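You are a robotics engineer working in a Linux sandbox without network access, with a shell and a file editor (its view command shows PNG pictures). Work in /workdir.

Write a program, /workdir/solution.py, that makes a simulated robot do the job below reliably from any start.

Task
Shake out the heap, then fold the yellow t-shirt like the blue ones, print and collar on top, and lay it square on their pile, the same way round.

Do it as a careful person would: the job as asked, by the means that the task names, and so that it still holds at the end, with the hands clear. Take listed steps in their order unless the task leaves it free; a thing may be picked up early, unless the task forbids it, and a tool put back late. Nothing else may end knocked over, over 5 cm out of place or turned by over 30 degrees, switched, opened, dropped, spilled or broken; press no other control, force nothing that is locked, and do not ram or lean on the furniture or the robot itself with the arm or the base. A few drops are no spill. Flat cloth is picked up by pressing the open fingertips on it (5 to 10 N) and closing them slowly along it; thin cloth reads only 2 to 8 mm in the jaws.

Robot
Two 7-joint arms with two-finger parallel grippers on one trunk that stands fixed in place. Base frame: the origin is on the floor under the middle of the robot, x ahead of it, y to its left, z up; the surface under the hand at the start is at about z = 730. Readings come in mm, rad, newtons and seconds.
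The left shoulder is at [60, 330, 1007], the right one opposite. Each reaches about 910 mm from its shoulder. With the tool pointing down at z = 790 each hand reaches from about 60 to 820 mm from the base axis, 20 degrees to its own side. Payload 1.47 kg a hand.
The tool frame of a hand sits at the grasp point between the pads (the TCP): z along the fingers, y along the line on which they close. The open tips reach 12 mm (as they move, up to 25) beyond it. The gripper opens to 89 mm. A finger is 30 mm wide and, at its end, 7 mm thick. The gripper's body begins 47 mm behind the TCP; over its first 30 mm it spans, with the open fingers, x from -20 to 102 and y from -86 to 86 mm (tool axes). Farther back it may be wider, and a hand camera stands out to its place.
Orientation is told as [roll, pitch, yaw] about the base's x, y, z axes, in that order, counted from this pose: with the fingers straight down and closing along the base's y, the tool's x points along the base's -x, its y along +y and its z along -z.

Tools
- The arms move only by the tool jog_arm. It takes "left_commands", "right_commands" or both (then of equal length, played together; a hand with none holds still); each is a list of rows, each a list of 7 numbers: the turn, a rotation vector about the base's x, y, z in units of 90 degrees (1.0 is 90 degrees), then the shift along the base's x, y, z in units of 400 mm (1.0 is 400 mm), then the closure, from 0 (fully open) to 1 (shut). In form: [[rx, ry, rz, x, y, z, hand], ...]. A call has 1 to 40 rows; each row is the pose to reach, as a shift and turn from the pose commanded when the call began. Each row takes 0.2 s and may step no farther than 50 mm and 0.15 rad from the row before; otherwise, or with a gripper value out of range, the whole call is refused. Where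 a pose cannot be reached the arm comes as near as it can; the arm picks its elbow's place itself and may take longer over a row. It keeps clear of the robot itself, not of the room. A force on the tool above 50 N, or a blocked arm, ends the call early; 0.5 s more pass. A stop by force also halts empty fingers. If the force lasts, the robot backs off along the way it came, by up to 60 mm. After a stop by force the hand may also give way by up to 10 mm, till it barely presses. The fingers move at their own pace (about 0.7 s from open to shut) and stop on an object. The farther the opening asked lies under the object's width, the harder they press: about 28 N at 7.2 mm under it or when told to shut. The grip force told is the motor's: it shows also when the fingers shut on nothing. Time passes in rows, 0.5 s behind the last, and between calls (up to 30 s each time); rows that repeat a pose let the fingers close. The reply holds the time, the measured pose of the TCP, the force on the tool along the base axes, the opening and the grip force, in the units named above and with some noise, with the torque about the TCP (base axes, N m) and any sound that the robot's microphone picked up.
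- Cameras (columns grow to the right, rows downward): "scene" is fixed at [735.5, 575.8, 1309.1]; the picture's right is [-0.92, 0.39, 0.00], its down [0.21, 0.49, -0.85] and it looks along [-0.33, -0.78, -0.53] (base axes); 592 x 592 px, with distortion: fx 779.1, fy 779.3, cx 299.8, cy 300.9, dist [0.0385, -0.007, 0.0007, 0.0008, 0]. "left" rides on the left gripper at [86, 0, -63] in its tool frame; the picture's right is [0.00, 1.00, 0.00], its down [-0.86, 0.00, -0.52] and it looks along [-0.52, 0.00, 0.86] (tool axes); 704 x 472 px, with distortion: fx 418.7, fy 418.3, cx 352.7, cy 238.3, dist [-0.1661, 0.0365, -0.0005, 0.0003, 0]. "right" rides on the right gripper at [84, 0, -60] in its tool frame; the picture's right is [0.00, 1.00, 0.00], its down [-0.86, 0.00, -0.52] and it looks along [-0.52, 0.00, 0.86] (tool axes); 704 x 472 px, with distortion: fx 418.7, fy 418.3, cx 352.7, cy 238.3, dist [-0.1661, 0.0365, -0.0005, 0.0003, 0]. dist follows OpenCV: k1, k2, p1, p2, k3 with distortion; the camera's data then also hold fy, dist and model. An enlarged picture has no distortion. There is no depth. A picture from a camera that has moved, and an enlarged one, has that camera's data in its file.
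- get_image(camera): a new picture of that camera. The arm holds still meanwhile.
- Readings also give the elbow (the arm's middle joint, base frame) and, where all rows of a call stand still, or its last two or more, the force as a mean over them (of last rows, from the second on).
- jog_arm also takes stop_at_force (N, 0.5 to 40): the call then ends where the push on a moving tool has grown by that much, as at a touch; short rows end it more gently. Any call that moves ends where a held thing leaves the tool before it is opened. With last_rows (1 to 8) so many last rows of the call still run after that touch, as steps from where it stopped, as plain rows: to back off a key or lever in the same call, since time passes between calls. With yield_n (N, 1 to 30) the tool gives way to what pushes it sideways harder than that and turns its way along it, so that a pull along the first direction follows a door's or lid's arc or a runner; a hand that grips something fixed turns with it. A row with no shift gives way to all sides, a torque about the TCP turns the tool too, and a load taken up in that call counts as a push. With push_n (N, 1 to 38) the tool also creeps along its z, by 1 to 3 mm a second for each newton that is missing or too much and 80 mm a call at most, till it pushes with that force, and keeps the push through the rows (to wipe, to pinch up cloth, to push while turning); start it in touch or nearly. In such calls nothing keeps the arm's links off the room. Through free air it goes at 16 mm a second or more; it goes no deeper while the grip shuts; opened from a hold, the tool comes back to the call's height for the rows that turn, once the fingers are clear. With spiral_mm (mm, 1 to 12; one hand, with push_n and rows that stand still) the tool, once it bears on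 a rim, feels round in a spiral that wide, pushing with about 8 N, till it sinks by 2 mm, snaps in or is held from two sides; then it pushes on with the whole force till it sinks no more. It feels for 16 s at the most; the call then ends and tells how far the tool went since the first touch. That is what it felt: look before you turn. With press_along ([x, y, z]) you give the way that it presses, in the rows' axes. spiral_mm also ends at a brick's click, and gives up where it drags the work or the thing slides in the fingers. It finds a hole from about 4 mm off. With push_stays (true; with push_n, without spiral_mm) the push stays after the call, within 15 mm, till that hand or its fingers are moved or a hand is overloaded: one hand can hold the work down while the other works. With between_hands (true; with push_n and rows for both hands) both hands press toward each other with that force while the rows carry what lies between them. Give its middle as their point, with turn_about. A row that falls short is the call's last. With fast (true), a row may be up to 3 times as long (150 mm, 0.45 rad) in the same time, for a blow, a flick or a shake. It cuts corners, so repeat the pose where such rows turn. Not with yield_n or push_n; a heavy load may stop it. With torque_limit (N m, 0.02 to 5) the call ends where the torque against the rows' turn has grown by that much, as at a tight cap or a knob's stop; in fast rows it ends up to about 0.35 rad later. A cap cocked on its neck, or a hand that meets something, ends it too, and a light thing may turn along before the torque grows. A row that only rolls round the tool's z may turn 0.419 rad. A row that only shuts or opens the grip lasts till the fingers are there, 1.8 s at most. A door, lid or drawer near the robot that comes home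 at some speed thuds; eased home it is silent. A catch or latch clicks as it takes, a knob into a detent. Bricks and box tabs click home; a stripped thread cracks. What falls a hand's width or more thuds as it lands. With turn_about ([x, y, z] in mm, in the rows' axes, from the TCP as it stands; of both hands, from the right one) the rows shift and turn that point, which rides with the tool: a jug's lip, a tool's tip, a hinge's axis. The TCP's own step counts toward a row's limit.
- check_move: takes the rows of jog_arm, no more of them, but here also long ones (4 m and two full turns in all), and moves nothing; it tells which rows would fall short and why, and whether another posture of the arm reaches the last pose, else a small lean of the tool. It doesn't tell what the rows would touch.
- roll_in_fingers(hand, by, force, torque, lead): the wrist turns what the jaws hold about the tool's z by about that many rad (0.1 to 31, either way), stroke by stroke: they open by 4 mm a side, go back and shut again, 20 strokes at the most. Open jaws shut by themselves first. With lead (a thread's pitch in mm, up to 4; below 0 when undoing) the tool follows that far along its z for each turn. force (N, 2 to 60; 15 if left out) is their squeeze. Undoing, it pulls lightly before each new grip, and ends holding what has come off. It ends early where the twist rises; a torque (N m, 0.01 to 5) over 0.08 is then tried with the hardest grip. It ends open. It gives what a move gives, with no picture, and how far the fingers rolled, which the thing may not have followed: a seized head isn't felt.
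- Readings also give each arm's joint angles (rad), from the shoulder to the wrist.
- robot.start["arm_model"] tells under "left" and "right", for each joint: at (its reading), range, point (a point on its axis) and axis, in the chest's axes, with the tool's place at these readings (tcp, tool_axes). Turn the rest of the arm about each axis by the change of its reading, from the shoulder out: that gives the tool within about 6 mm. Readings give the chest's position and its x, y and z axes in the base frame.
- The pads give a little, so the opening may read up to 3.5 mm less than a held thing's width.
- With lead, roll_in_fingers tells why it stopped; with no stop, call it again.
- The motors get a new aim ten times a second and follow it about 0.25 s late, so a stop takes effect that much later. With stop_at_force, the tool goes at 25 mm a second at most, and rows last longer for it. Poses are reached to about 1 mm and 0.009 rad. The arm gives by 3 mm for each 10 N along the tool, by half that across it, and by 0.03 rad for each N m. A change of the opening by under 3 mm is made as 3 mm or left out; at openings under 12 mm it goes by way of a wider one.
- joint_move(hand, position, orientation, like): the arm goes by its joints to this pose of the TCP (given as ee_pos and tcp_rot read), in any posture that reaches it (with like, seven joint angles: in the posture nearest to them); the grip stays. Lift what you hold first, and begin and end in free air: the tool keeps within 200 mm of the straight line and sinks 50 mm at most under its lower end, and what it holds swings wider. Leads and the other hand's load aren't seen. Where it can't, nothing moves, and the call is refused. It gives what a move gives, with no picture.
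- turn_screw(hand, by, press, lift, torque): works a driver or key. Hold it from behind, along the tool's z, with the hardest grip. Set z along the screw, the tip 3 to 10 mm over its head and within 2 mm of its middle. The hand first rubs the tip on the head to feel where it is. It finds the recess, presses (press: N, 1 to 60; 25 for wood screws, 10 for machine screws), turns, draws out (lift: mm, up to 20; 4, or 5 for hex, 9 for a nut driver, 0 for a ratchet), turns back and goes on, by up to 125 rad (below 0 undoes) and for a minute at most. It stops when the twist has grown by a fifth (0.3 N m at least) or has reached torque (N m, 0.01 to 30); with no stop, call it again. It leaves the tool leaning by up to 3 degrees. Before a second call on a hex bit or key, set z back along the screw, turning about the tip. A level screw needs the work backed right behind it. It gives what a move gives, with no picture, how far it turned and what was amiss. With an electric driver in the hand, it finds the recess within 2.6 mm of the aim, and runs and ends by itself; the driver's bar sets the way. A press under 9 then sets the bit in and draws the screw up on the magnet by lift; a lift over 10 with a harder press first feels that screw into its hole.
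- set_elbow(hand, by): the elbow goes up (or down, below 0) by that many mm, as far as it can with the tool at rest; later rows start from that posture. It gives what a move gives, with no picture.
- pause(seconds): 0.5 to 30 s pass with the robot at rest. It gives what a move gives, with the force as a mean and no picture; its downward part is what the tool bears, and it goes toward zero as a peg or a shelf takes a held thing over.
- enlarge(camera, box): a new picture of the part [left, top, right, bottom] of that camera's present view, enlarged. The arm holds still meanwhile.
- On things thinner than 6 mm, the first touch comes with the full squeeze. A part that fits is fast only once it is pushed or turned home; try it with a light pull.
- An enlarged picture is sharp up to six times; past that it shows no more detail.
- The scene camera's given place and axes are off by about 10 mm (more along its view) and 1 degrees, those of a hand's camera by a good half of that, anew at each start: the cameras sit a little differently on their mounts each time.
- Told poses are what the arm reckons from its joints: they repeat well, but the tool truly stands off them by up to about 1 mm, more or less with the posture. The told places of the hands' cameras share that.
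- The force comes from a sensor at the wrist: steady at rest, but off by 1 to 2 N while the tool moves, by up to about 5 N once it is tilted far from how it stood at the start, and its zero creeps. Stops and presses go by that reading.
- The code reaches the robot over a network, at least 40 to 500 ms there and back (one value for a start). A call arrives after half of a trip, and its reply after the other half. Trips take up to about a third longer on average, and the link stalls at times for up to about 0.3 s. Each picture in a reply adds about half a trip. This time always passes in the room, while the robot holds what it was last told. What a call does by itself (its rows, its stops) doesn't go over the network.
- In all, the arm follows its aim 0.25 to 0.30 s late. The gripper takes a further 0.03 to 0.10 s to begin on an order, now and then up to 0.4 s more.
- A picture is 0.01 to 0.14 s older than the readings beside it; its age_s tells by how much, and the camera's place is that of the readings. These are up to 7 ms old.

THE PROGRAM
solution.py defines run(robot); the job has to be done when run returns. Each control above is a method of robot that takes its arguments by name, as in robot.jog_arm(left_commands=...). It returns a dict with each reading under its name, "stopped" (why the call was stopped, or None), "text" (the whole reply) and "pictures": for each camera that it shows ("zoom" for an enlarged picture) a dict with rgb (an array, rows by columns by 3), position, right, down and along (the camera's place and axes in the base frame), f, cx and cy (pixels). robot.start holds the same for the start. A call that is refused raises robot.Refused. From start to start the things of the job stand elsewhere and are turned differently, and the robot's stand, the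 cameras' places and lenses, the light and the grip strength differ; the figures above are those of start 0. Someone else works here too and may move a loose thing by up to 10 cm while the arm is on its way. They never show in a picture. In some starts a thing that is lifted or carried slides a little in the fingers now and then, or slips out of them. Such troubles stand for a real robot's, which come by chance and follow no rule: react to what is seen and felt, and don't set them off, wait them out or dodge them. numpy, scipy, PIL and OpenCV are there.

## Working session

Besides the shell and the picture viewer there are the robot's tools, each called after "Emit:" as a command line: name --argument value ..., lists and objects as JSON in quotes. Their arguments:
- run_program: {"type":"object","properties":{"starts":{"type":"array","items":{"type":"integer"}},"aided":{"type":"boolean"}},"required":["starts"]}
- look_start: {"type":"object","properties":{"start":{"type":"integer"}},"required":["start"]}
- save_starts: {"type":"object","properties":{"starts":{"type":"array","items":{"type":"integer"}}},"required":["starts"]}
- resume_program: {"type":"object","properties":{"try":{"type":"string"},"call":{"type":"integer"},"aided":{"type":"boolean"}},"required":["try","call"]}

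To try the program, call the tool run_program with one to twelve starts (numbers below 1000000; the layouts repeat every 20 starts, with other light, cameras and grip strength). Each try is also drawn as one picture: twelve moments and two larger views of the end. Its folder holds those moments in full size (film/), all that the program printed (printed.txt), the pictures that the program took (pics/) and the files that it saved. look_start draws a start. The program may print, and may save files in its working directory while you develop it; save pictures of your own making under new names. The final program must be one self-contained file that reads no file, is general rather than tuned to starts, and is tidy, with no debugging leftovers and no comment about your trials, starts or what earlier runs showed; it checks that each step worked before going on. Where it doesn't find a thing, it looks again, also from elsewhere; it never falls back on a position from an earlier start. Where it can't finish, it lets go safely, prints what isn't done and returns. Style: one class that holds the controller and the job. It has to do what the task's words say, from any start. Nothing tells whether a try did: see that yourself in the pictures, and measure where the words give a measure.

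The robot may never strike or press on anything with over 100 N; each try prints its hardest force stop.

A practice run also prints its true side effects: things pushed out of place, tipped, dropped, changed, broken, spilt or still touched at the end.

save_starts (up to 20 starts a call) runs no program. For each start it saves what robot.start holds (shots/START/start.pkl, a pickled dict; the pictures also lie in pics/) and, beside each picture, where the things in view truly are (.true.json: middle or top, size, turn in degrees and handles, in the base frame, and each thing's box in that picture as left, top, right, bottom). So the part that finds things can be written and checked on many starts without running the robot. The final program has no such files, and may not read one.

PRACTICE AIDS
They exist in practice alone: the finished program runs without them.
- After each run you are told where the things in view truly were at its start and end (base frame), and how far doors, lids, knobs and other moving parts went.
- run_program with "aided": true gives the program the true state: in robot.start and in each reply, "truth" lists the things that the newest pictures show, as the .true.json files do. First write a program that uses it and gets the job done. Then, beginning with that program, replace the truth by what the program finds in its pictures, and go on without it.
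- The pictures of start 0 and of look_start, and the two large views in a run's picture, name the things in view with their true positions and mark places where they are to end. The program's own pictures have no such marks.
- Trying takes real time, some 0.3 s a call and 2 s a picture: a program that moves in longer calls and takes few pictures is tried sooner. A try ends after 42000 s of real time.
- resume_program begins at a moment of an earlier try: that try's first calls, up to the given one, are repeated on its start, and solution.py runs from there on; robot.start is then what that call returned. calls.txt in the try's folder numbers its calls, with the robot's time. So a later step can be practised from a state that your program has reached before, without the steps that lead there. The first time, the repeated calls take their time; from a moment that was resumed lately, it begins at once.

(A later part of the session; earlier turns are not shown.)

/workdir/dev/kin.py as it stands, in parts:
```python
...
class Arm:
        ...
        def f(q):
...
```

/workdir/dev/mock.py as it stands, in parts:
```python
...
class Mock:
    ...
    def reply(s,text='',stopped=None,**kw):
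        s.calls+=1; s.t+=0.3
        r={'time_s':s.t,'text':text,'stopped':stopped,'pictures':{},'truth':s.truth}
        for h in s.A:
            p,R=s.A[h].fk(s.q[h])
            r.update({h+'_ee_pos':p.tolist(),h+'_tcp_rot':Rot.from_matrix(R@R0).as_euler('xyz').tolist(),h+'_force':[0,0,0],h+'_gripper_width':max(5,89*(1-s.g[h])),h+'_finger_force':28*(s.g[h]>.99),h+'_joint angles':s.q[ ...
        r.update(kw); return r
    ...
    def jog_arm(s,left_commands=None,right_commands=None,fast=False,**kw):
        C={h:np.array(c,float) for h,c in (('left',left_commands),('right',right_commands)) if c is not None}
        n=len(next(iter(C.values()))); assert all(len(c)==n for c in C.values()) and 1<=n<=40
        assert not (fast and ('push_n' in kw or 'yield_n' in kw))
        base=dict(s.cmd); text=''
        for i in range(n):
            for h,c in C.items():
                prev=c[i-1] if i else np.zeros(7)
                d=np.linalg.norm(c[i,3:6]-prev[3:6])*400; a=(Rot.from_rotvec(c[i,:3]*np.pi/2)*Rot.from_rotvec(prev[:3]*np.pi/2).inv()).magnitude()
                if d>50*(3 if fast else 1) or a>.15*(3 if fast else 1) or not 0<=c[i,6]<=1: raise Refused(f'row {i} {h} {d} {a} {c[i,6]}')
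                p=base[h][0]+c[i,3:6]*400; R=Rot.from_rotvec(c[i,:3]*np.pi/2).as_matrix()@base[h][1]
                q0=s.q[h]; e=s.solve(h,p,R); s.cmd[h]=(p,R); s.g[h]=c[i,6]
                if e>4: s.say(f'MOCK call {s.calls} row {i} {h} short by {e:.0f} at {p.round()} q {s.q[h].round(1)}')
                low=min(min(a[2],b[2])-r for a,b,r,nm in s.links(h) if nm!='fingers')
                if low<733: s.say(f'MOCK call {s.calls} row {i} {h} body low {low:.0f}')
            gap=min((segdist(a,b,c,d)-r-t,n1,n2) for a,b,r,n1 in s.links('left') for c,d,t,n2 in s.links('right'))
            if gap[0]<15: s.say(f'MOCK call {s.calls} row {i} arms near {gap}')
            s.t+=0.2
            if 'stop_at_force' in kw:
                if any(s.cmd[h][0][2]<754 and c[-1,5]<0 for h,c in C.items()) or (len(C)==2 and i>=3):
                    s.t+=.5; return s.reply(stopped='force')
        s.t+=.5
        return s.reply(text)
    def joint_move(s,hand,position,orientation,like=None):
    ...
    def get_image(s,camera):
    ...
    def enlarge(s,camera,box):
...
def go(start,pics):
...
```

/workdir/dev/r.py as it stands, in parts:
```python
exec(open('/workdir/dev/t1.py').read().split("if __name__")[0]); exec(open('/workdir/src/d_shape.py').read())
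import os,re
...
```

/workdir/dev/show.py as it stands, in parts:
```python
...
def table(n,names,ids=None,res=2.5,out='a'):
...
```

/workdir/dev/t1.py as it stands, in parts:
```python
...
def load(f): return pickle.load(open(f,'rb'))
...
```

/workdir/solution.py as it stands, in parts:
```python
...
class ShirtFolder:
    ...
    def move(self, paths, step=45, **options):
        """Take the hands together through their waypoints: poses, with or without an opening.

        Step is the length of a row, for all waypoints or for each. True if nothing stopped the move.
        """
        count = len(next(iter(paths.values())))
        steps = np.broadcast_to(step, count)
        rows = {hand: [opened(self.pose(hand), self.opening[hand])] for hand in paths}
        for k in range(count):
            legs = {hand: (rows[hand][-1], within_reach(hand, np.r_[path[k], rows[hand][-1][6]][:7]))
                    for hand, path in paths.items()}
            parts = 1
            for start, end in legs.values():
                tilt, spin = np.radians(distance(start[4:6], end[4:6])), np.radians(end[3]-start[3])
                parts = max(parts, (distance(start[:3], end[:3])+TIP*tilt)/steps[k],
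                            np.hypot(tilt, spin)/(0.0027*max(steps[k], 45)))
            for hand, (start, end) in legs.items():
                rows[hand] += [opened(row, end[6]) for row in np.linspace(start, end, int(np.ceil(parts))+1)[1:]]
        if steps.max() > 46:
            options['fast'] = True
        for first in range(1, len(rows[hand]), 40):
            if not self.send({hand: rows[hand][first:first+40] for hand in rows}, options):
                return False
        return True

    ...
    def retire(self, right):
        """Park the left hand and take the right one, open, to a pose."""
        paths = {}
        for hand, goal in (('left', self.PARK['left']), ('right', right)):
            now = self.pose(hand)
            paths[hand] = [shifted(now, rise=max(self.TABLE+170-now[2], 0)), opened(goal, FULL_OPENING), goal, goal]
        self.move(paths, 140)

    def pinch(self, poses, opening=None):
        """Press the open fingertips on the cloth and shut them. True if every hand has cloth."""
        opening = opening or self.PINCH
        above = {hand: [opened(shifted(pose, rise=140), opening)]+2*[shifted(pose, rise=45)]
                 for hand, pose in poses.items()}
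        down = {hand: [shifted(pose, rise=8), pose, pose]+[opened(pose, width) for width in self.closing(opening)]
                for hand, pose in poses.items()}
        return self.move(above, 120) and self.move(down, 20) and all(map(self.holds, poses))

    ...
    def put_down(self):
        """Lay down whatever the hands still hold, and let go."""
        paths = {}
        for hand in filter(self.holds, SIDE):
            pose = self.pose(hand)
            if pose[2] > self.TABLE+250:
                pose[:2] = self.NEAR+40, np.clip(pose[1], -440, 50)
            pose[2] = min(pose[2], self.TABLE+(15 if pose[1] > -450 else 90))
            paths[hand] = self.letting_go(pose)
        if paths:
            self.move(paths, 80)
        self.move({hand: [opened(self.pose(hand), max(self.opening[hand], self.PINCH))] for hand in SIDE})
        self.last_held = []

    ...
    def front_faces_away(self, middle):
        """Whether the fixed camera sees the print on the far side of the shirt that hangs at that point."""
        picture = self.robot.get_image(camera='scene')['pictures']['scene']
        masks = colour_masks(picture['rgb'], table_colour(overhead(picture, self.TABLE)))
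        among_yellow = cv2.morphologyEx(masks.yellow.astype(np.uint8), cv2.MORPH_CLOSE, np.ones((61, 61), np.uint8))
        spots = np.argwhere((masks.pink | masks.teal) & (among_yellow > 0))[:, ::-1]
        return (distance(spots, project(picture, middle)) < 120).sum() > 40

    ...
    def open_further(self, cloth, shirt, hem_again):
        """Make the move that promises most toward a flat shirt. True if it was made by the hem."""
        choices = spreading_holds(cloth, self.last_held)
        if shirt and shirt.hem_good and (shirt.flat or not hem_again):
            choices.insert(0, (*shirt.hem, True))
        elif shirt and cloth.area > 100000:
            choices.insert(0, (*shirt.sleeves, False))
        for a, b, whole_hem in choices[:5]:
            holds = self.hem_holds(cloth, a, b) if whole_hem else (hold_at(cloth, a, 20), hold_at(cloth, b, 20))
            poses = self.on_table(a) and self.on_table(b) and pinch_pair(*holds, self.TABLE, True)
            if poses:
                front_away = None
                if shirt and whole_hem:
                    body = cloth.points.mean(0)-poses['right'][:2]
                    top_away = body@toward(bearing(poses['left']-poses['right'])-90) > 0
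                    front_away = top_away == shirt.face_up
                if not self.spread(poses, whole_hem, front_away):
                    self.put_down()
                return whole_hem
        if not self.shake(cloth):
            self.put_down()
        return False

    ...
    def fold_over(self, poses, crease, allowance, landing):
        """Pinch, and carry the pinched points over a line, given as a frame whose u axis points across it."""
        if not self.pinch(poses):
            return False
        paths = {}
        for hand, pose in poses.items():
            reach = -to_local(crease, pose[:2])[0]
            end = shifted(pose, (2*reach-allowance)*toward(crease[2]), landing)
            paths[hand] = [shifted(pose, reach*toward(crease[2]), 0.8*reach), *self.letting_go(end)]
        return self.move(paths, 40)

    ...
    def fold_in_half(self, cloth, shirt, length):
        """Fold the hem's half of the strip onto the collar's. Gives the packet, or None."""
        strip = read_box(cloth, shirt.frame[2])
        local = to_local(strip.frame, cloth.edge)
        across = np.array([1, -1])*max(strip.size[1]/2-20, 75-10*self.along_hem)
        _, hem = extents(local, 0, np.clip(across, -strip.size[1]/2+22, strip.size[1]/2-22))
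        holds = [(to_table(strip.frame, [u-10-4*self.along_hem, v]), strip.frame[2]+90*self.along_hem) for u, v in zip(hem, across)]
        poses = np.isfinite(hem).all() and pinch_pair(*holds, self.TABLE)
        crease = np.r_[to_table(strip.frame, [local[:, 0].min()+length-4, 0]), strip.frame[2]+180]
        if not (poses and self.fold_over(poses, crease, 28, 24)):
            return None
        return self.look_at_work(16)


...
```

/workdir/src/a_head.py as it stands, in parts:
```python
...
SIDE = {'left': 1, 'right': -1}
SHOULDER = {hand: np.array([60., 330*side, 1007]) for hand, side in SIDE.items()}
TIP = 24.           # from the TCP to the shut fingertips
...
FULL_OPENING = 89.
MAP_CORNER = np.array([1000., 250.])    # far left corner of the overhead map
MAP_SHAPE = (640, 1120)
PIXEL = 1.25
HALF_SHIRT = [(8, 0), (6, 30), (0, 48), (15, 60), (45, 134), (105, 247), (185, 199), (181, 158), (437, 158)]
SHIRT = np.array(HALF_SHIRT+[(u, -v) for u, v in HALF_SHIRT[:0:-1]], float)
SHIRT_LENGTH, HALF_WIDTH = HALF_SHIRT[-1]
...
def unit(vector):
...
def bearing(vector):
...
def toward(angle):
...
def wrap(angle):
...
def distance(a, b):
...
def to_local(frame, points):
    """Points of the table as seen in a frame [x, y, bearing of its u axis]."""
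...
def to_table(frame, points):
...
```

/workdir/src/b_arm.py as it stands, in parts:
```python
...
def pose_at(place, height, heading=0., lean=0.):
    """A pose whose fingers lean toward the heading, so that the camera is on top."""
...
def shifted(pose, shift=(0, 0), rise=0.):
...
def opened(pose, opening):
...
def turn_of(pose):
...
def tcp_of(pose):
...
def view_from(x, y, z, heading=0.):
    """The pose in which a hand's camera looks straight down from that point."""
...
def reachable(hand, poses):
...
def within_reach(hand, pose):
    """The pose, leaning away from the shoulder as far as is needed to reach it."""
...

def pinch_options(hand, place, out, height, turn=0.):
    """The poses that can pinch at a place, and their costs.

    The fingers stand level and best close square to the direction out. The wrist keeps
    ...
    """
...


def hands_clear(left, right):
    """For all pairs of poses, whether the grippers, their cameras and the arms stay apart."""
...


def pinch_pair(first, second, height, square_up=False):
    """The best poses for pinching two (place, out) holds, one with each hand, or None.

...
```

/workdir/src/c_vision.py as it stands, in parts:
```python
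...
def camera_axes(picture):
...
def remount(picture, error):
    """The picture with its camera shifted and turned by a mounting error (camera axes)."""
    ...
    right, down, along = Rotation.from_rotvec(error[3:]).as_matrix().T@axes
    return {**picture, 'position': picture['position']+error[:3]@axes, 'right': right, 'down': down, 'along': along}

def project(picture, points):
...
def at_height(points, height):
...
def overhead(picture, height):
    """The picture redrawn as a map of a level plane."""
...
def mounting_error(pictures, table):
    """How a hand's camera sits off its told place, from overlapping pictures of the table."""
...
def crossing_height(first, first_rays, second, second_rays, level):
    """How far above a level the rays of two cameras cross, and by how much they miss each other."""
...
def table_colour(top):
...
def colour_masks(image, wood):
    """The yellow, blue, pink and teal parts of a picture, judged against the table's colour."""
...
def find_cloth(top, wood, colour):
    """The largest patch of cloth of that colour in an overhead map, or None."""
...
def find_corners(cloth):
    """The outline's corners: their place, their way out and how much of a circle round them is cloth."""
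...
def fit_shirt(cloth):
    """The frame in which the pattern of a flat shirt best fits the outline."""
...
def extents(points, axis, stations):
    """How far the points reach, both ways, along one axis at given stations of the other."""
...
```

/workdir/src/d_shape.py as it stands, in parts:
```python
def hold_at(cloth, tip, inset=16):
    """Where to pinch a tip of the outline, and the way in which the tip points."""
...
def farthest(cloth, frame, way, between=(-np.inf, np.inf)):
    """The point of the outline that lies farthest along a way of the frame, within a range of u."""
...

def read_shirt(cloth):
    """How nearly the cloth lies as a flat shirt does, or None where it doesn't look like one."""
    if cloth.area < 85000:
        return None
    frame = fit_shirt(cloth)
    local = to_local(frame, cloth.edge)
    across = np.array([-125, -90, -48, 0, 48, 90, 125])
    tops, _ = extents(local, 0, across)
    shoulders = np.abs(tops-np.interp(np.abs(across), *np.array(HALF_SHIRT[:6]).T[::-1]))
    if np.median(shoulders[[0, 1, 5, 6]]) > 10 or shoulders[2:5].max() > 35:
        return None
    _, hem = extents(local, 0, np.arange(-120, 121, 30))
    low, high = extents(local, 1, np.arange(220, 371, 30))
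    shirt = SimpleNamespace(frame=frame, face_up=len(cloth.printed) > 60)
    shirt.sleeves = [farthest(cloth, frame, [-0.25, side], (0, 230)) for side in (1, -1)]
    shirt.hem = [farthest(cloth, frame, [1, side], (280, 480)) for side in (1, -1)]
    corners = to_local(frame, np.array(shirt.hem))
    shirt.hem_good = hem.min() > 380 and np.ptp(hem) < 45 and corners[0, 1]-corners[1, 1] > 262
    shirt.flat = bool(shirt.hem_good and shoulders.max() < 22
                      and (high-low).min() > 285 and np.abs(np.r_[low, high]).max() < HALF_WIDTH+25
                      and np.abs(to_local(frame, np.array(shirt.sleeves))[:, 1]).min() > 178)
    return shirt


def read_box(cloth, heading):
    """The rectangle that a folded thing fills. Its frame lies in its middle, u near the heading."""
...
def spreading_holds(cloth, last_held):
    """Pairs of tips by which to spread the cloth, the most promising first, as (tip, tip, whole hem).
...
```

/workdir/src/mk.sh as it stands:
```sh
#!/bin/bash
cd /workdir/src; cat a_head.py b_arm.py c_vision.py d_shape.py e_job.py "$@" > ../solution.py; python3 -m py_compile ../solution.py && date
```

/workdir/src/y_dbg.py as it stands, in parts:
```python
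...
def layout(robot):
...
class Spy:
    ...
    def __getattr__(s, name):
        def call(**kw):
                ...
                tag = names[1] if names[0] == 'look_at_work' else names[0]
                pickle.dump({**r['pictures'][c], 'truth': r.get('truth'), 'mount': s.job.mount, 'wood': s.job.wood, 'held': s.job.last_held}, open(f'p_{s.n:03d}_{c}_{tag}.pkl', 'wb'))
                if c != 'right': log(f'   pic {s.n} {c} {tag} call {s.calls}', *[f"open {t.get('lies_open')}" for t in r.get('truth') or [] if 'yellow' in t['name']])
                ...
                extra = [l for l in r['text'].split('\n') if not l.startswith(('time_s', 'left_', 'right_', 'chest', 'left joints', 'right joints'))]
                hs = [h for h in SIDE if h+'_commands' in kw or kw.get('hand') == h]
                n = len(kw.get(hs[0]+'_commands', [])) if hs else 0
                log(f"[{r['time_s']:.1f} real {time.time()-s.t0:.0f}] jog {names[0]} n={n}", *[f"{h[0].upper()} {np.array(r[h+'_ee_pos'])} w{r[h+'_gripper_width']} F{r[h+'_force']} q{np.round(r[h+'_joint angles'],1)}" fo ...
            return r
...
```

View /workdir/v/a.png

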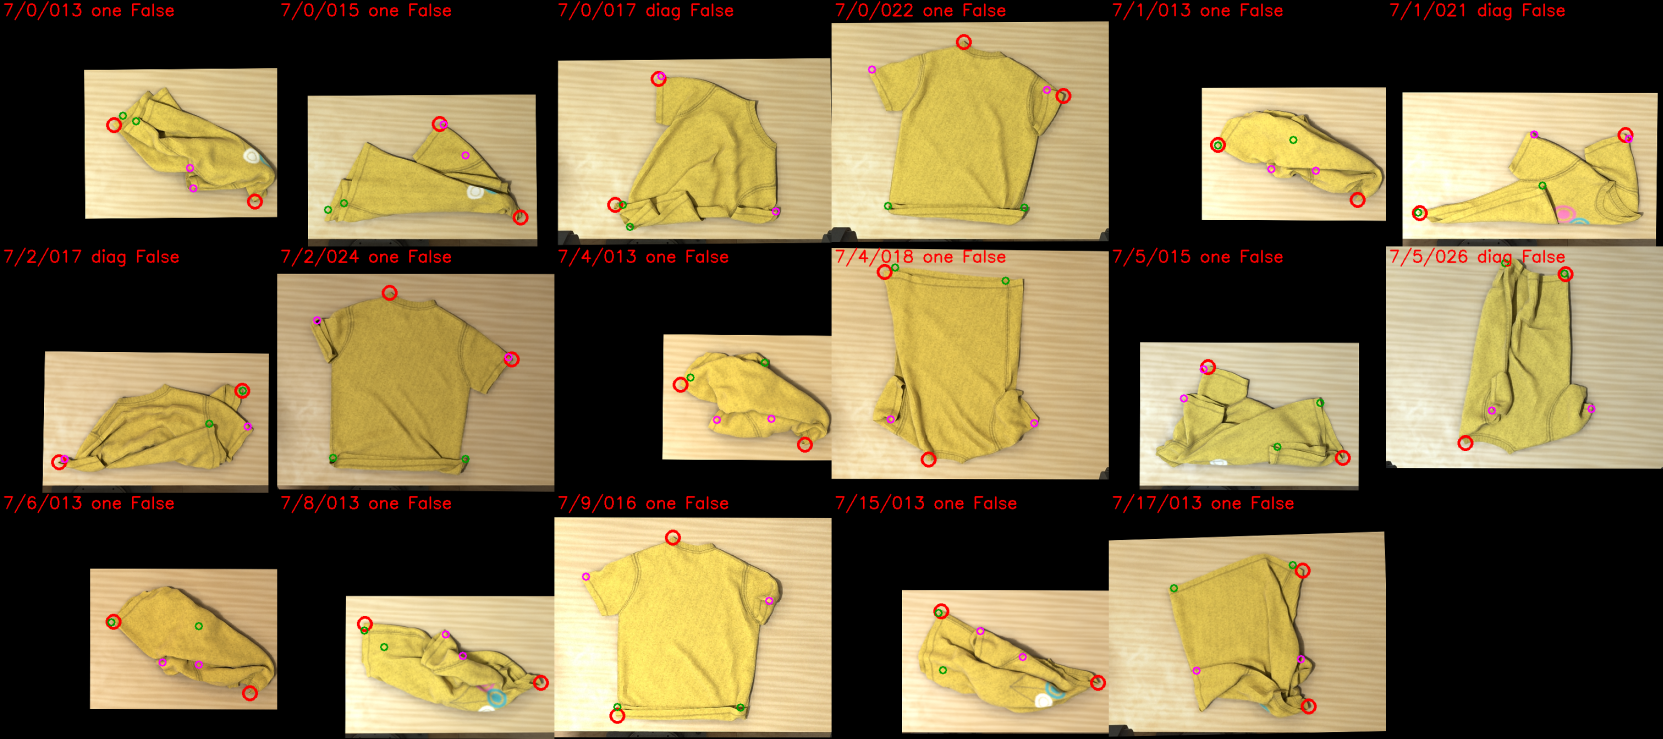

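```bash
cd /workdir/src; cp e_job.py /workdir/dev/e_job_007.py; python3 - <<'E'
s=open('b_arm.py').read()
i=s.index('def pinch_options'); j=s.index('def hands_clear')
s=s[:i]+'''def level_poses(place, height, heading):
    """Poses, ever more leaning, in which both fingertips stand on a level surface at a place."""
    return np.array([pose_at(place+7*toward(heading)*(lean > 0), height+15*np.sin(np.radians(lean)), heading, lean)
                     for lean in range(0, 49, 6)])


def least_leaning(hand, poses):
    good = reachable(hand, poses)
    return poses[good.argmax() if good.any() else len(poses)//2]


def pinch_options(hand, place, out, height, turn=0.):
    """The poses that can pinch at a place, and their costs.

    The fingers best close square to the direction out. The wrist keeps room for a later turn.
    """
    outward = bearing(place-SHOULDER[hand][:2])
    poses, costs = [], []
    for askew in range(-180, 180, 15):
        heading = outward+wrap(out+askew-outward)
        if abs(heading-outward) <= 135 and abs(heading+turn+20*SIDE[hand]) <= 125:
            for pose in level_poses(place, height, heading):
                poses.append(pose)
                costs.append(min(abs(askew), 180-abs(askew))+np.hypot(*pose[4:])+0.05*abs(heading-outward))
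    poses = np.reshape(poses, (-1, 6))
    good = reachable(hand, poses)
    return poses[good], np.array(costs)[good]


'''+s[j:]
i=s.index('def pinch_pair')
s=s[:i]+'''def pinch_pair(first, second, height, square_up=False, favour=0.):
    """The best poses for pinching two (place, out) holds, one with each hand, or None.

    With square_up, the hands will afterwards be turned to stand side by side.
    Favour is the cost of not taking the first hold with the left hand.
    """
    best, least = None, np.inf
    for left, right, extra in ((first, second, 0), (second, first, favour)):
        turn = wrap(90-bearing(left[0]-right[0]))
        if abs(turn) > 115:
            continue
        (lefts, left_costs), (rights, right_costs) = (
            pinch_options(hand, *hold, height, turn*square_up) for hand, hold in (('left', left), ('right', right)))
        if len(lefts) and len(rights):
            costs = np.where(hands_clear(lefts, rights), left_costs[:, None]+right_costs+0.2*abs(turn)+extra, np.inf)
            i, j = np.unravel_index(costs.argmin(), costs.shape)
            if costs[i, j] < least:
                best, least = {'left': lefts[i], 'right': rights[j]}, costs[i, j]
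    return best


def abreast(headings, frame, height, span, lean=0., inward=0.):
    """Poses for two hands that stand on either side of a frame, leaning along it and toward each other."""
    return {hand: np.r_[to_table(frame, [0, side*span/2]), height, frame[2]+headings[hand],
                        lean*toward(frame[2])-side*inward*toward(frame[2]+90)] for hand, side in SIDE.items()}


def in_turn(*stages):
    """Each hand's waypoints, from stages that give a pose for every hand."""
    return {hand: [stage[hand] for stage in stages] for hand in stages[0]}


def moved_along(frame, length):
    return np.r_[to_table(frame, [length, 0]), frame[2]]
'''
open('b_arm.py','w').write(s)

s=open('d_shape.py').read()
i=s.index('def read_shirt'); j=s.index('def read_box')
s=s[:i]+'''def read_shirt(cloth):
    """How nearly the cloth lies as a flat shirt does, or None where it doesn't look like one."""
    if cloth.area < 85000:
        return None
    frame = fit_shirt(cloth)
    local = to_local(frame, cloth.edge)
    across = np.array([-125, -90, -48, 0, 48, 90, 125])
    tops, _ = extents(local, 0, across)
    shoulders = np.abs(tops-np.interp(np.abs(across), *np.array(HALF_SHIRT[:6]).T[::-1]))
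    if np.median(shoulders[[0, 1, 5, 6]]) > 10 or shoulders[2:5].max() > 35:
        return None
    _, hem = extents(local, 0, np.arange(-120, 121, 30))
    low, high = extents(local, 1, np.arange(220, 371, 30))
    shirt = SimpleNamespace(frame=frame, face_up=len(cloth.printed) > 60)
    shirt.sleeves = [farthest(cloth, frame, [-0.25, side], (0, 230)) for side in (1, -1)]
    shirt.hem = [farthest(cloth, frame, [1, side], (280, 480)) for side in (1, -1)]
    corners = to_local(frame, np.array(shirt.hem))
    shirt.hem_good = hem.min() > 380 and np.ptp(hem) < 45 and corners[0, 1]-corners[1, 1] > 262
    shirt.flat = bool(shirt.hem_good and shoulders.max() < 22
                      and (high-low).min() > 275 and np.abs(np.r_[low, high]).max() < HALF_WIDTH+25
                      and np.abs(to_local(frame, np.array(shirt.sleeves))[:, 1]).min() > 160)
    return shirt


'''+s[j:]
open('d_shape.py','w').write(s)
E
cat > e_job.py <<'E'

# ---------------------------------------------------------------- the job

class ShirtFolder:
    """The steps of the job. A step that didn't work raises RuntimeError."""

    TABLE = 730.
    PARK = {'left': pose_at([400, 380], 1050, 70), 'right': pose_at([450, -250], 1100)}
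    WORK_VIEWS = [view_from(480, -170, 1450), view_from(600, -400, 1450), view_from(500, -700, 1350)]
    NEAR, FAR, MIDDLE = 345., 718., -100.   # the lines along which the shirt is laid out
    HANG = 420.                             # the line over which it hangs
    MOST_SPREADS = 14

    def __init__(self, robot):
        self.robot = robot
        self.state = robot.start
        self.opening = dict.fromkeys(SIDE, FULL_OPENING)
        self.mount = np.zeros(6)
        self.wood = None
        self.last_held = []
        self.pile_height = self.TABLE+50

    @staticmethod
    def require(condition, trouble):
        if not condition:
            raise RuntimeError(trouble)

    # ------------------------------------------------------------ moving

    def pose(self, hand):
        turn = Rotation.from_euler('xyz', self.state[hand+'_tcp_rot'])
        way = turn.apply([0, 0, -1])
        lean = np.degrees(np.arccos(min(-way[2], 1)))*unit(way[:2])
        tip = self.state[hand+'_ee_pos']+TIP*way
        heading = (turn_of([0, 0, 0, 0, *lean]).inv()*turn).as_rotvec(degrees=True)[2]
        outward = bearing(tip-SHOULDER[hand])
        return np.r_[tip, outward+wrap(heading-outward), lean]

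    def holds(self, hand):
        return self.opening[hand] == 0 and self.state[hand+'_gripper_width'] > 1

    def attempt(self, paths, step=45, **options):
        """Take the hands together through their waypoints: poses, with or without an opening.

        Step is the length of a row, for all waypoints or for each. True if nothing stopped the move.
        """
        count = len(next(iter(paths.values())))
        steps = np.broadcast_to(step, count)
        rows = {hand: [opened(self.pose(hand), self.opening[hand])] for hand in paths}
        for k in range(count):
            legs = {hand: (rows[hand][-1], within_reach(hand, np.r_[path[k], rows[hand][-1][6]][:7]))
                    for hand, path in paths.items()}
            parts = 1
            for start, end in legs.values():
                tilt, spin = np.radians(distance(start[4:6], end[4:6])), np.radians(end[3]-start[3])
                parts = max(parts, (distance(start[:3], end[:3])+TIP*tilt)/steps[k],
                            np.hypot(tilt, spin)/(0.0027*max(steps[k], 45)))
            for hand, (start, end) in legs.items():
                rows[hand] += [opened(row, end[6]) for row in np.linspace(start, end, int(np.ceil(parts))+1)[1:]]
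        if steps.max() > 46:
            options['fast'] = True
        return all(self.send({hand: rows[hand][first:first+40] for hand in rows}, options)
                   for first in range(1, len(rows[hand]), 40))

    def send(self, rows, options):
        commands = {}
        for hand, poses in rows.items():
            now = self.pose(hand)
            commands[hand+'_commands'] = [
                [*(turn_of(pose)*turn_of(now).inv()).as_rotvec(degrees=True)/90,
                 *(tcp_of(pose)-tcp_of(now))/400, 1-pose[6]/FULL_OPENING] for pose in poses]
        self.state = self.robot.jog_arm(**commands, **options)
        for hand, poses in rows.items():
            width = self.state[hand+'_gripper_width']
            if not self.state['stopped']:
                self.opening[hand] = poses[-1][6]
            elif width > 20 or self.opening[hand]:
                self.opening[hand] = min(width, FULL_OPENING)
        return not self.state['stopped'] and all(
            distance(self.pose(hand)[:3], poses[-1][:3]) < 20 for hand, poses in rows.items())

    def move(self, paths, step=45, **options):
        self.require(self.attempt(paths, step, **options), 'a move was stopped')

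    def carry(self, paths, step=45):
        self.move(paths, step)
        self.require(all(map(self.holds, paths)), 'the cloth slipped from the fingers')

    def unwind(self, hand):
        """Park a hand with its joints in the middle of their ranges."""
        pose = self.PARK[hand]
        self.state = self.robot.joint_move(
            hand=hand, position=list(tcp_of(pose)), orientation=list(turn_of(pose).as_euler('xyz')),
            like=[0.1, -0.3, 0, 2.0, 0, 1.3, np.radians(pose[3])])

    def retire(self, right):
        """Park the left hand and take the right one, open, to a pose."""
        paths = {}
        for hand, goal in (('left', self.PARK['left']), ('right', right)):
            raised = self.pose(hand)
            raised[2] = max(raised[2], self.TABLE+170)
            aside = shifted(raised, [0, SIDE[hand]*max(150-SIDE[hand]*raised[1], 0)])
            paths[hand] = [raised, aside, opened(goal, FULL_OPENING), goal, goal]
        if not self.attempt(paths, 140):
            for hand in sorted(SIDE, key=lambda hand: self.pose(hand)[0]):
                self.unwind(hand)
            self.move({hand: path[2:] for hand, path in paths.items()}, 100)

    def pinch(self, poses, opening=32):
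        """Press the open fingertips on the cloth and shut them."""
        self.move({hand: [opened(shifted(pose, rise=140), opening)]+2*[shifted(pose, rise=45)]
                   for hand, pose in poses.items()}, 120)
        self.carry({hand: [shifted(pose, rise=8), pose, pose, opened(pose, opening/2), opened(pose, 0), shifted(pose, rise=8)]
                    for hand, pose in poses.items()}, 20)

    def let_go(self, poses, opening=32):
        self.move({hand: [opened(pose, opening), shifted(pose, rise=40), shifted(pose, rise=80)] for hand, pose in poses.items()})

    def put_down(self):
        """Lay down whatever the hands still hold, and let go."""
        for hand in filter(self.holds, SIDE):
            pose = self.pose(hand)
            if pose[2] > self.TABLE+250:
                pose[:2] = self.NEAR+40, np.clip(pose[1], -440, 50)
            pose[2] = min(pose[2], self.TABLE+(15 if pose[1] > -450 else 90))
            self.attempt({hand: [pose, pose]}, 80)
        self.attempt({hand: [opened(self.pose(hand), 45), shifted(self.pose(hand), rise=50)] for hand in SIDE})
        self.last_held = []

    # ------------------------------------------------------------ looking

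    def picture(self, box=None):
        if box is None:
            return remount(self.robot.get_image(camera='right')['pictures']['right'], self.mount)
        return remount(self.robot.enlarge(camera='right', box=box)['pictures']['zoom'], self.mount)

    def get_ready(self):
        """Free the wrists, and learn how the right hand's camera sits."""
        for hand in SIDE:
            self.unwind(hand)
        pictures = []
        for view in ((500, -620, 1150), (500, -700, 1230, -75), (500, -430, 1400), (520, -170, 1230, 65)):
            self.move({'right': 2*[view_from(*view)]}, 100)
            pictures.append(self.picture())
        self.mount = mounting_error(pictures, self.TABLE)

    def look(self, colour, height, views):
        """The cloth of that colour, seen closely from the first of the views that shows it."""
        for view in views:
            self.retire(view)
            picture = self.picture()
            top = overhead(picture, height)
            self.wood = table_colour(top)
            cloth = find_cloth(top, self.wood, colour)
            if cloth:
                spots = project(picture, at_height(cloth.edge, height))
                last = np.tile(picture['rgb'].shape[1::-1], 2)-1
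                picture = self.picture(np.clip(np.r_[spots.min(0)-20, spots.max(0)+20], 0, last).astype(int).tolist())
                cloth = find_cloth(overhead(picture, height), self.wood, colour)
            if cloth:
                cloth.picture = picture
                return cloth
        raise RuntimeError(f'no {colour} cloth is in sight')

    def look_at_work(self, thickness=5):
        return self.look('yellow', self.TABLE+thickness, self.WORK_VIEWS)

    def front_faces_away(self, middle):
        """Whether the fixed camera sees the print on the far side of the shirt that hangs at that point."""
        picture = self.robot.get_image(camera='scene')['pictures']['scene']
        masks = colour_masks(picture['rgb'], table_colour(overhead(picture, self.TABLE)))
        among_yellow = cv2.morphologyEx(masks.yellow.astype(np.uint8), cv2.MORPH_CLOSE, np.ones((61, 61), np.uint8))
        spots = np.argwhere((masks.pink | masks.teal) & (among_yellow > 0))[:, ::-1]
        return (distance(spots, project(picture, middle)) < 120).sum() > 40

    def find_pile(self, near):
        """The pile's rectangle, with u pointing to the collar, from straight above."""
        views = [view_from(*near[:2], 1350), view_from(500, -450, 1400), view_from(600, -800, 1300)]
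        middle = self.look('blue', self.pile_height, views).points.mean(0)
        cloth = self.look('blue', self.pile_height-4, [view_from(*middle-[20, 0], 1200)])
        self.require(len(cloth.pink) > 50, "the pile's print is not in sight")
        pile = max((read_box(cloth, heading) for heading in (0, 90)), key=lambda box: box.size[0])
        pile.frame[2] = wrap(pile.frame[2]+180*(to_local(pile.frame, cloth.printed.mean(0))[0] > 0))
        along = to_local(pile.frame, cloth.edge)[:, 0]
        pile.frame, pile.size[0], pile.cloth = moved_along(pile.frame, (along.min()+along.max())/2), np.ptp(along), cloth
        return pile

    def measure_pile(self):
        """Find the pile, and its height from two views of its print."""
        above = self.find_pile([500, -700]).cloth
        aside = self.look('blue', self.pile_height-4, [view_from(*above.points.mean(0)+[-40, 160], 1200)])
        self.require(len(aside.pink) > 50, "the pile's print is not in sight")
        sights = []
        for cloth in (above, aside):
            ray = at_height(cloth.pink.mean(0), self.pile_height-4)-cloth.picture['position']
            sights += [cloth.picture, ray[None]@camera_axes(cloth.picture).T]
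        self.pile_height += crossing_height(*sights, self.pile_height-4)[0][0]
        return self.find_pile(above.points.mean(0))

    # ------------------------------------------------------------ shaking out

    def on_table(self, tip):
        return tip[0] > 285 and tip[1] < 118

    def drag_in(self, cloth):
        """Lift the cloth by one tip and draw it out along the middle of the table."""
        tips = [corner.tip for corner in sorted(find_corners(cloth), key=lambda corner: corner.fill)]
        for tip in tips+[cloth.edge[distance(cloth.edge, [500, -200]).argmin()]]:
            poses, costs = pinch_options('right', *hold_at(cloth, tip, 24), self.TABLE)
            if self.on_table(tip) and len(poses):
                self.pinch({'right': poses[costs.argmin()]}, 44)
                high, end = pose_at([560, -20], self.TABLE+570, 20, 50), pose_at([420, -400], self.TABLE+12, -70)
                self.carry({'right': [high, high, end, end]}, 100)
                self.last_held = []
                return self.let_go({'right': end})
        raise RuntimeError('the shirt is out of reach')

    def hang_up(self, poses, middle, opening):
        """Pinch, and lift the cloth clear with the hands side by side. Gives their headings and their span."""
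        self.pinch(poses, opening)
        line = poses['left'][:2]-poses['right'][:2]
        span, turn = np.linalg.norm(line), wrap(90-bearing(line))
        headings = {hand: poses[hand][3]+turn for hand in SIDE}
        frame = np.array([self.HANG, middle, 0])
        halfway = abreast(headings, (frame+np.r_[poses['right'][:2]+line/2, -turn])/2, self.TABLE+280, span)
        for hand in SIDE:
            halfway[hand][4:] = poses[hand][4:]/2
        self.carry(in_turn(halfway, abreast(headings, frame, self.TABLE+490, span, 25)), 100)
        return headings, span

    def fling(self, headings, middle, span, swing, steps, end):
        """Swing the hanging cloth through stages of (x, height, lean), and leave the held edge at the end."""
        stages = [abreast(headings, np.array([x, middle, 0]), self.TABLE+height, span, lean) for x, height, lean in swing]
        poses = abreast(headings, np.array([end, middle, 0]), self.TABLE+10, span-6)
        self.carry(in_turn(*stages, poses, poses), [*steps, 65, 65])
        self.let_go(poses)
        self.last_held = [pose[:2] for pose in poses.values()]

    def shake(self, poses):
        """Lift the cloth by two tips, pull it taut, shake it and fling it out."""
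        middle = -195
        headings, span = self.hang_up(poses, middle, 42)
        wide = abreast(headings, np.array([self.HANG, middle, 0]), self.TABLE+490, min(span+200, 520), 25)
        self.attempt(in_turn(wide), 10, stop_at_force=3.5)
        self.require(all(map(self.holds, SIDE)), 'the cloth slipped from the fingers')
        span = self.pose('left')[1]-self.pose('right')[1]-12
        swing = [(480+60*way, 500+35*way, 25) for way in (1, 1, -1, -1, 1, 1, -1)]
        swing += [(400, 490, 25), (770, 520, 55), (720, 310, 40), (560, 100, 15)]
        self.fling(headings, middle, span, swing, len(swing)*[149], self.NEAR)

    def lay_by_hem(self, poses):
        """Lift the shirt by its hem and lay it face down: with the hem far, or else ready for a change of hands."""
        headings, span = self.hang_up(poses, self.MIDDLE, 32)
        span = np.clip(span+25, 280, 302)
        hanging = abreast(headings, np.array([self.HANG, self.MIDDLE, 0]), self.TABLE+490, span, 25)
        self.carry(in_turn(hanging, hanging))
        if self.front_faces_away([self.HANG, self.MIDDLE, self.TABLE+220]):
            swing = 3*[(740, 500, 50)]+[(420, 500, 20), (440, 310, 15), (560, 100, 5)]
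            return self.fling(headings, self.MIDDLE, span, swing, 3*[60]+3*[149], self.FAR)
        stages = []
        for y, height, turn in ((-250, 470, -45), (-330, 400, -75), (-150, 170, -85), (25, 10, -90), (25, 10, -90)):
            kept = {hand: max(headings[hand]+turn, -110)-turn for hand in SIDE}
            stages.append(abreast(kept, np.array([520, y, turn]), self.TABLE+height, span-6))
            stages[-1]['right'][5] += 18*(y > -200)
        self.carry(in_turn(*stages), 80)
        self.let_go(stages[-1])
        self.last_held = []

    def open_further(self, cloth, shirt, hem_again):
        """Make the move that promises most toward a flat shirt. True if it was made by the hem."""
        choices = spreading_holds(cloth, self.last_held)
        if shirt and shirt.hem_good and (shirt.flat or not hem_again):
            choices.insert(0, (*shirt.hem, True))
        elif shirt and cloth.area > 100000:
            choices.insert(0, (*shirt.sleeves, False))
        for a, b, whole_hem in choices[:5]:
            body_beyond = (cloth.points.mean(0)-b)@toward(bearing(a-b)-90) > 0
            if body_beyond != (len(cloth.printed) > 60):
                a, b = b, a
            holds = [hold_at(cloth, tip, 16 if whole_hem else 24) for tip in (a, b)]
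            poses = self.on_table(a) and self.on_table(b) and pinch_pair(*holds, self.TABLE, True, 200*whole_hem)
            if poses:
                (self.lay_by_hem if whole_hem else self.shake)(poses)
                return whole_hem
        self.drag_in(cloth)
        return False

    def ready_to_fold(self, shirt):
        return (shirt and shirt.flat and not shirt.face_up and abs(wrap(shirt.frame[2])) < 15
                and distance(shirt.frame[:2], [self.FAR-420, self.MIDDLE]) < 60)

    def lay_flat(self):
        """Shake the shirt out till it lies flat and face down, with its hem far. Gives the cloth and the shirt."""
        by_hem = 0
        for _ in range(self.MOST_SPREADS):
            cloth = self.look_at_work()
            shirt = read_shirt(cloth)
            if self.ready_to_fold(shirt):
                shirt.frame[2] = wrap(shirt.frame[2])
                return cloth, shirt
            try:
                by_hem = by_hem+1 if self.open_further(cloth, shirt, by_hem > 2) else 0
            except RuntimeError:
                self.put_down()
        raise RuntimeError("the shirt doesn't come to lie flat")

    # ------------------------------------------------------------ folding

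    def fold_over(self, poses, crease, allowance, landing, opening=32):
        """Pinch, and carry the pinched points over a line, given as a frame whose u axis points across it."""
        self.pinch(poses, opening)
        paths = {}
        for hand, pose in poses.items():
            reach = -to_local(crease, pose[:2])[0]
            end = shifted(pose, (2*reach-allowance)*toward(crease[2]), landing)
            paths[hand] = [shifted(pose, reach*toward(crease[2]), 0.8*reach), end, end]
        self.carry(paths, 40)
        self.let_go({hand: path[-1] for hand, path in paths.items()}, opening)

    SIDE_ALLOWANCE = 46
    TAPER = 2.
    HALF_ALLOWANCE = 50
    GRIP = (40, 10, 110)
    RELEASE = (10, 14, 0)

    def fold_side(self, cloth, frame, side, width):
        """Fold one side in, with its sleeve; toward the hem a little farther."""
        crease = np.r_[to_table(frame, [130, side*width/2]), frame[2]-side*(90+self.TAPER)]
        sleeve, out = hold_at(cloth, farthest(cloth, frame, [-0.25, side], (0, 230)))
        sleeve -= toward(out)*max(side*to_local(frame, sleeve)[1]-205, 0)
        poses = pinch_pair((sleeve, out), hold_at(cloth, farthest(cloth, frame, [1, side], (280, 480))), self.TABLE)
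        self.require(poses, "the shirt's side is out of reach")
        self.fold_over(poses, crease, self.SIDE_ALLOWANCE, 13)
        return self.look_at_work(8)

    def fold_in_half(self, cloth, heading, length):
        """Fold the hem's half of the strip onto the collar's."""
        strip = read_box(cloth, heading)
        local = to_local(strip.frame, cloth.edge)
        _, hem = extents(local, 0, np.linspace(-60, 60, 7))
        along = np.median(hem)-18
        low, high = np.median(extents(local, 1, along+np.array([-15, -5, 5])), axis=1)
        self.require(np.isfinite([along, low, high]).all(), "the strip's end is ragged")
        poses = {}
        for hand, side in SIDE.items():
            place = to_table(strip.frame, [along, (low+high)/2+side*max((high-low)/2-13, 62)])
            options = level_poses(place, self.TABLE+1, strip.frame[2])
            options[:, 4:] -= 7*side*toward(strip.frame[2]+90)
            poses[hand] = least_leaning(hand, options)
        crease = np.r_[to_table(strip.frame, [local[:, 0].min()+length-4, 0]), strip.frame[2]+180]
        self.fold_over(poses, crease, self.HALF_ALLOWANCE, 24, 38)
        return self.look_at_work(16)

    # ------------------------------------------------------------ stacking

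    def slide_board(self, start, goal, width):
        """Slide the board under the pile from one frame to another, with two fingertips on its edge."""
        side = np.sign(start[1]-goal[1])
        path = []
        for frame, gap in zip([start, *np.linspace(start, goal, 6)], [60]+6*[34]):
            place = to_table(frame, [0, side*(width/2+gap)])
            path.append(least_leaning('right', level_poses(place, self.TABLE-3, frame[2]+90*side)))
        self.move({'right': [opened(shifted(path[0], rise=170), 70)]+2*[shifted(path[0], rise=70)]}, 100)
        self.move({'right': [shifted(path[0], rise=3)]}, 20, stop_at_force=8)
        away = shifted(path[-1], 20*toward(goal[2]+90*side), 5)
        self.move({'right': [*path, path[-1], away, shifted(away, rise=90)]}, [10, 10]+7*[20]+[45])

    def fetch_pile(self, home, packet):
        """Bring the pile, on its board, beside the packet, where both hands reach it."""
        beside = to_table(packet.frame, [[u, -packet.size[1]/2] for u in (-110, 110)])[:, 1].min()
        goal = np.array([450, beside-home.size[1]/2-45, 0])
        pile = home
        for _ in range(3):
            self.slide_board(pile.frame, goal, pile.size[1])
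            pile = self.find_pile(goal)
            if pile.frame[1] > goal[1]-25:
                return pile
        raise RuntimeError("the pile's board doesn't slide")

    def lay_on_pile(self, cloth, packet, pile):
        """Lift the packet by its fold, so that it turns over, and draw it onto the pile from the collar's end."""
        opening, inset, span = self.GRIP
        _, fold = extents(to_local(packet.frame, cloth.edge), 0, np.array([span, -span])/2)
        headings = {hand: 90*side for hand, side in SIDE.items()}
        grip = moved_along(packet.frame, fold.mean()-inset)
        self.pinch(abreast(headings, grip, self.TABLE+3, span, 0, 12), opening)

        def over_pile(along, height, lean):
            return abreast(headings, moved_along(pile.frame, along), self.pile_height+height, span, lean, 12)

        length = pile.size[0]
        clear = abreast(headings, grip, self.pile_height+length+25, span, 15, 12)
        self.carry(in_turn(abreast(headings, moved_along(grip, -50), self.TABLE+130, span, 0, 12), clear), 40)
        self.carry(in_turn(*3*[over_pile(length/2+15, length+25, 35)]), 40)
        back, height, sweep = self.RELEASE
        end = over_pile(back-length/2, height, 0)
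        self.carry(in_turn(over_pile(length/2+10, length-30, 35), end, end), 30)
        if sweep:
            swept = over_pile(back-length/2-sweep, height+4, 0)
            self.move({hand: [opened(end[hand], 30), swept[hand]] for hand in SIDE}, 20)
            end = swept
        self.let_go(end, 30)

    def work(self):
        self.get_ready()
        pile = self.measure_pile()
        cloth, shirt = self.lay_flat()
        self.fold_and_stack(cloth, shirt, pile)

    def fold_and_stack(self, cloth, shirt, pile):
        for side in (1, -1):
            cloth = self.fold_side(cloth, shirt.frame, side, pile.size[1]+4)
        cloth = self.fold_in_half(cloth, shirt.frame[2], pile.size[0])
        self.stack(cloth, shirt.frame[2], pile.frame)

    def stack(self, cloth, heading, near):
        packet = read_box(cloth, heading)
        home = self.find_pile(near)
        pile = self.fetch_pile(home, packet)
        self.lay_on_pile(cloth, packet, pile)
        self.judge(pile.frame)
        self.slide_board(pile.frame, home.frame, pile.size[1])
        self.judge(home.frame)

    def judge(self, frame):
        cloth = self.look('yellow', self.pile_height+12, [view_from(*frame[:2]-[20, 0], 1250)])
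        return cloth
E
cat > /workdir/dev/dry3.py <<'E'
import sys; sys.path.insert(0,'/workdir/dev')
from mock import *
import cv2, json, time
os.makedirs('/tmp/mock',exist_ok=True); os.chdir('/tmp/mock'); open('log.txt','w')
exec(compile(open('/workdir/solution.py').read(),'solution.py','exec'))
for st in map(int,sys.argv[1:]):
    m=Mock(st,[f'/workdir/runs/005_start0/p_0{i}_v{i}.pkl' for i in range(4)]); m.start['truth']=json.load(open(f'/workdir/shots/{st}/pics/000_scene.true.json'))['things']
    m.say=lambda t,m=m,seen=set():(m.calls in seen) or (seen.add(m.calls),print(t[:130],[f.name for f in __import__('traceback').extract_stack() if f.filename=='solution.py'][2:4]))
    print('==',st); run(m); print(round(m.t))
E
cat > x_dry.py <<'E'

WOOD = np.array([170., 150, 110])
def synth(poly):
    top = np.full(MAP_SHAPE+(3,), WOOD, np.uint8)
    cv2.fillPoly(top, [np.int32(((MAP_CORNER-poly)/PIXEL)[:, ::-1].round())], (190, 150, 40))
    return find_cloth(top, WOOD, 'yellow')
def stages(frame, w=90, h=80):
    one = np.array([(8,0),(0,48),(30,w),(437,h)]+[(u,-v) for u,v in HALF_SHIRT[:0:-1]], float)
    strip = np.array([(8,0),(0,48),(30,w),(437,h),(437,-h),(30,-w),(0,-48)], float)
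    pack = np.array([(8,0),(0,48),(20,w),(224,w),(224,-w),(20,-w),(0,-48)], float)
    return [synth(to_table(frame, p)) for p in (SHIRT, one, strip, pack)]
class Dry(ShirtFolder):
    TABLE = 730.+RAISE
    def holds(self, hand): return True
    def front_faces_away(self, middle): return self.fronts.pop(0)
    def look_at_work(self, thickness=5):
        self.retire(self.WORK_VIEWS[0]); return self.seq.pop(0)
    def find_pile(self, near):
        self.retire(view_from(*near[:2], 1200)); return SimpleNamespace(frame=np.array([*near[:2], 0.]), size=np.array([218., 178]))
    def judge(self, frame): self.retire(view_from(*frame[:2], 1250))
    def slide_board(self, *a):
        if not RAISE: super().slide_board(*a)
def run(robot):
    k = layout(robot)
    spy = Spy(robot); job = spy.job = Dry(spy)
    for hand in SIDE: job.unwind(hand)
    first, last = {0: ((760, -100, 180), (295, -100, 0)), 1: ((520, -410, 90), (310, -125, 6)), 2: ((300, -190, 10), (280, -80, -6))}[k]
    side = (520, -402, 90)
    flat = lambda f: synth(to_table(np.array(f, float), SHIRT))
    job.seq = [flat(first), flat(side)]+stages(np.array(last, float)); job.fronts = [False, True]
    try:
        cloth, shirt = job.lay_flat()
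        job.fold_and_stack(cloth, shirt, job.find_pile([500, -850]))
    except RuntimeError as e: print('FAILED', e)
E
(cat a_head.py b_arm.py c_vision.py d_shape.py e_job.py y_dbg.py; echo RAISE=0; cat x_dry.py) > ../solution.py; cd ..; sed -i 's/if any(s.cmd\[h\]\[0\]\[2\]<754 and c\[-1,5\]<0 for h,c in C.items()) or (len(C)==2 and i>=3)/if len(C)==2 and i>=3/' dev/mock.py; python3 dev/dry3.py 0 1 2
```

```text
== 0
MOCK call 18 row 8 right short by 54 at [719.  44. 897.] q [ 2.9 -0.8 -2.2  1.5 -0.7  0.8  0.1] ['fold_side', 'fold_over']
FAILED a move was stopped
51
== 1
MOCK call 18 row 8 right short by 38 at [714.  62. 898.] q [ 2.8 -0.8 -2.2  1.5 -0.6  0.8 -0.1] ['fold_side', 'fold_over']
FAILED a move was stopped
51
== 2
MOCK call 18 row 8 right short by 26 at [718.  20. 897.] q [ 2.8 -0.8 -2.2  1.5 -0.7  0.9  0.2] ['fold_side', 'fold_over']
FAILED a move was stopped
50
```

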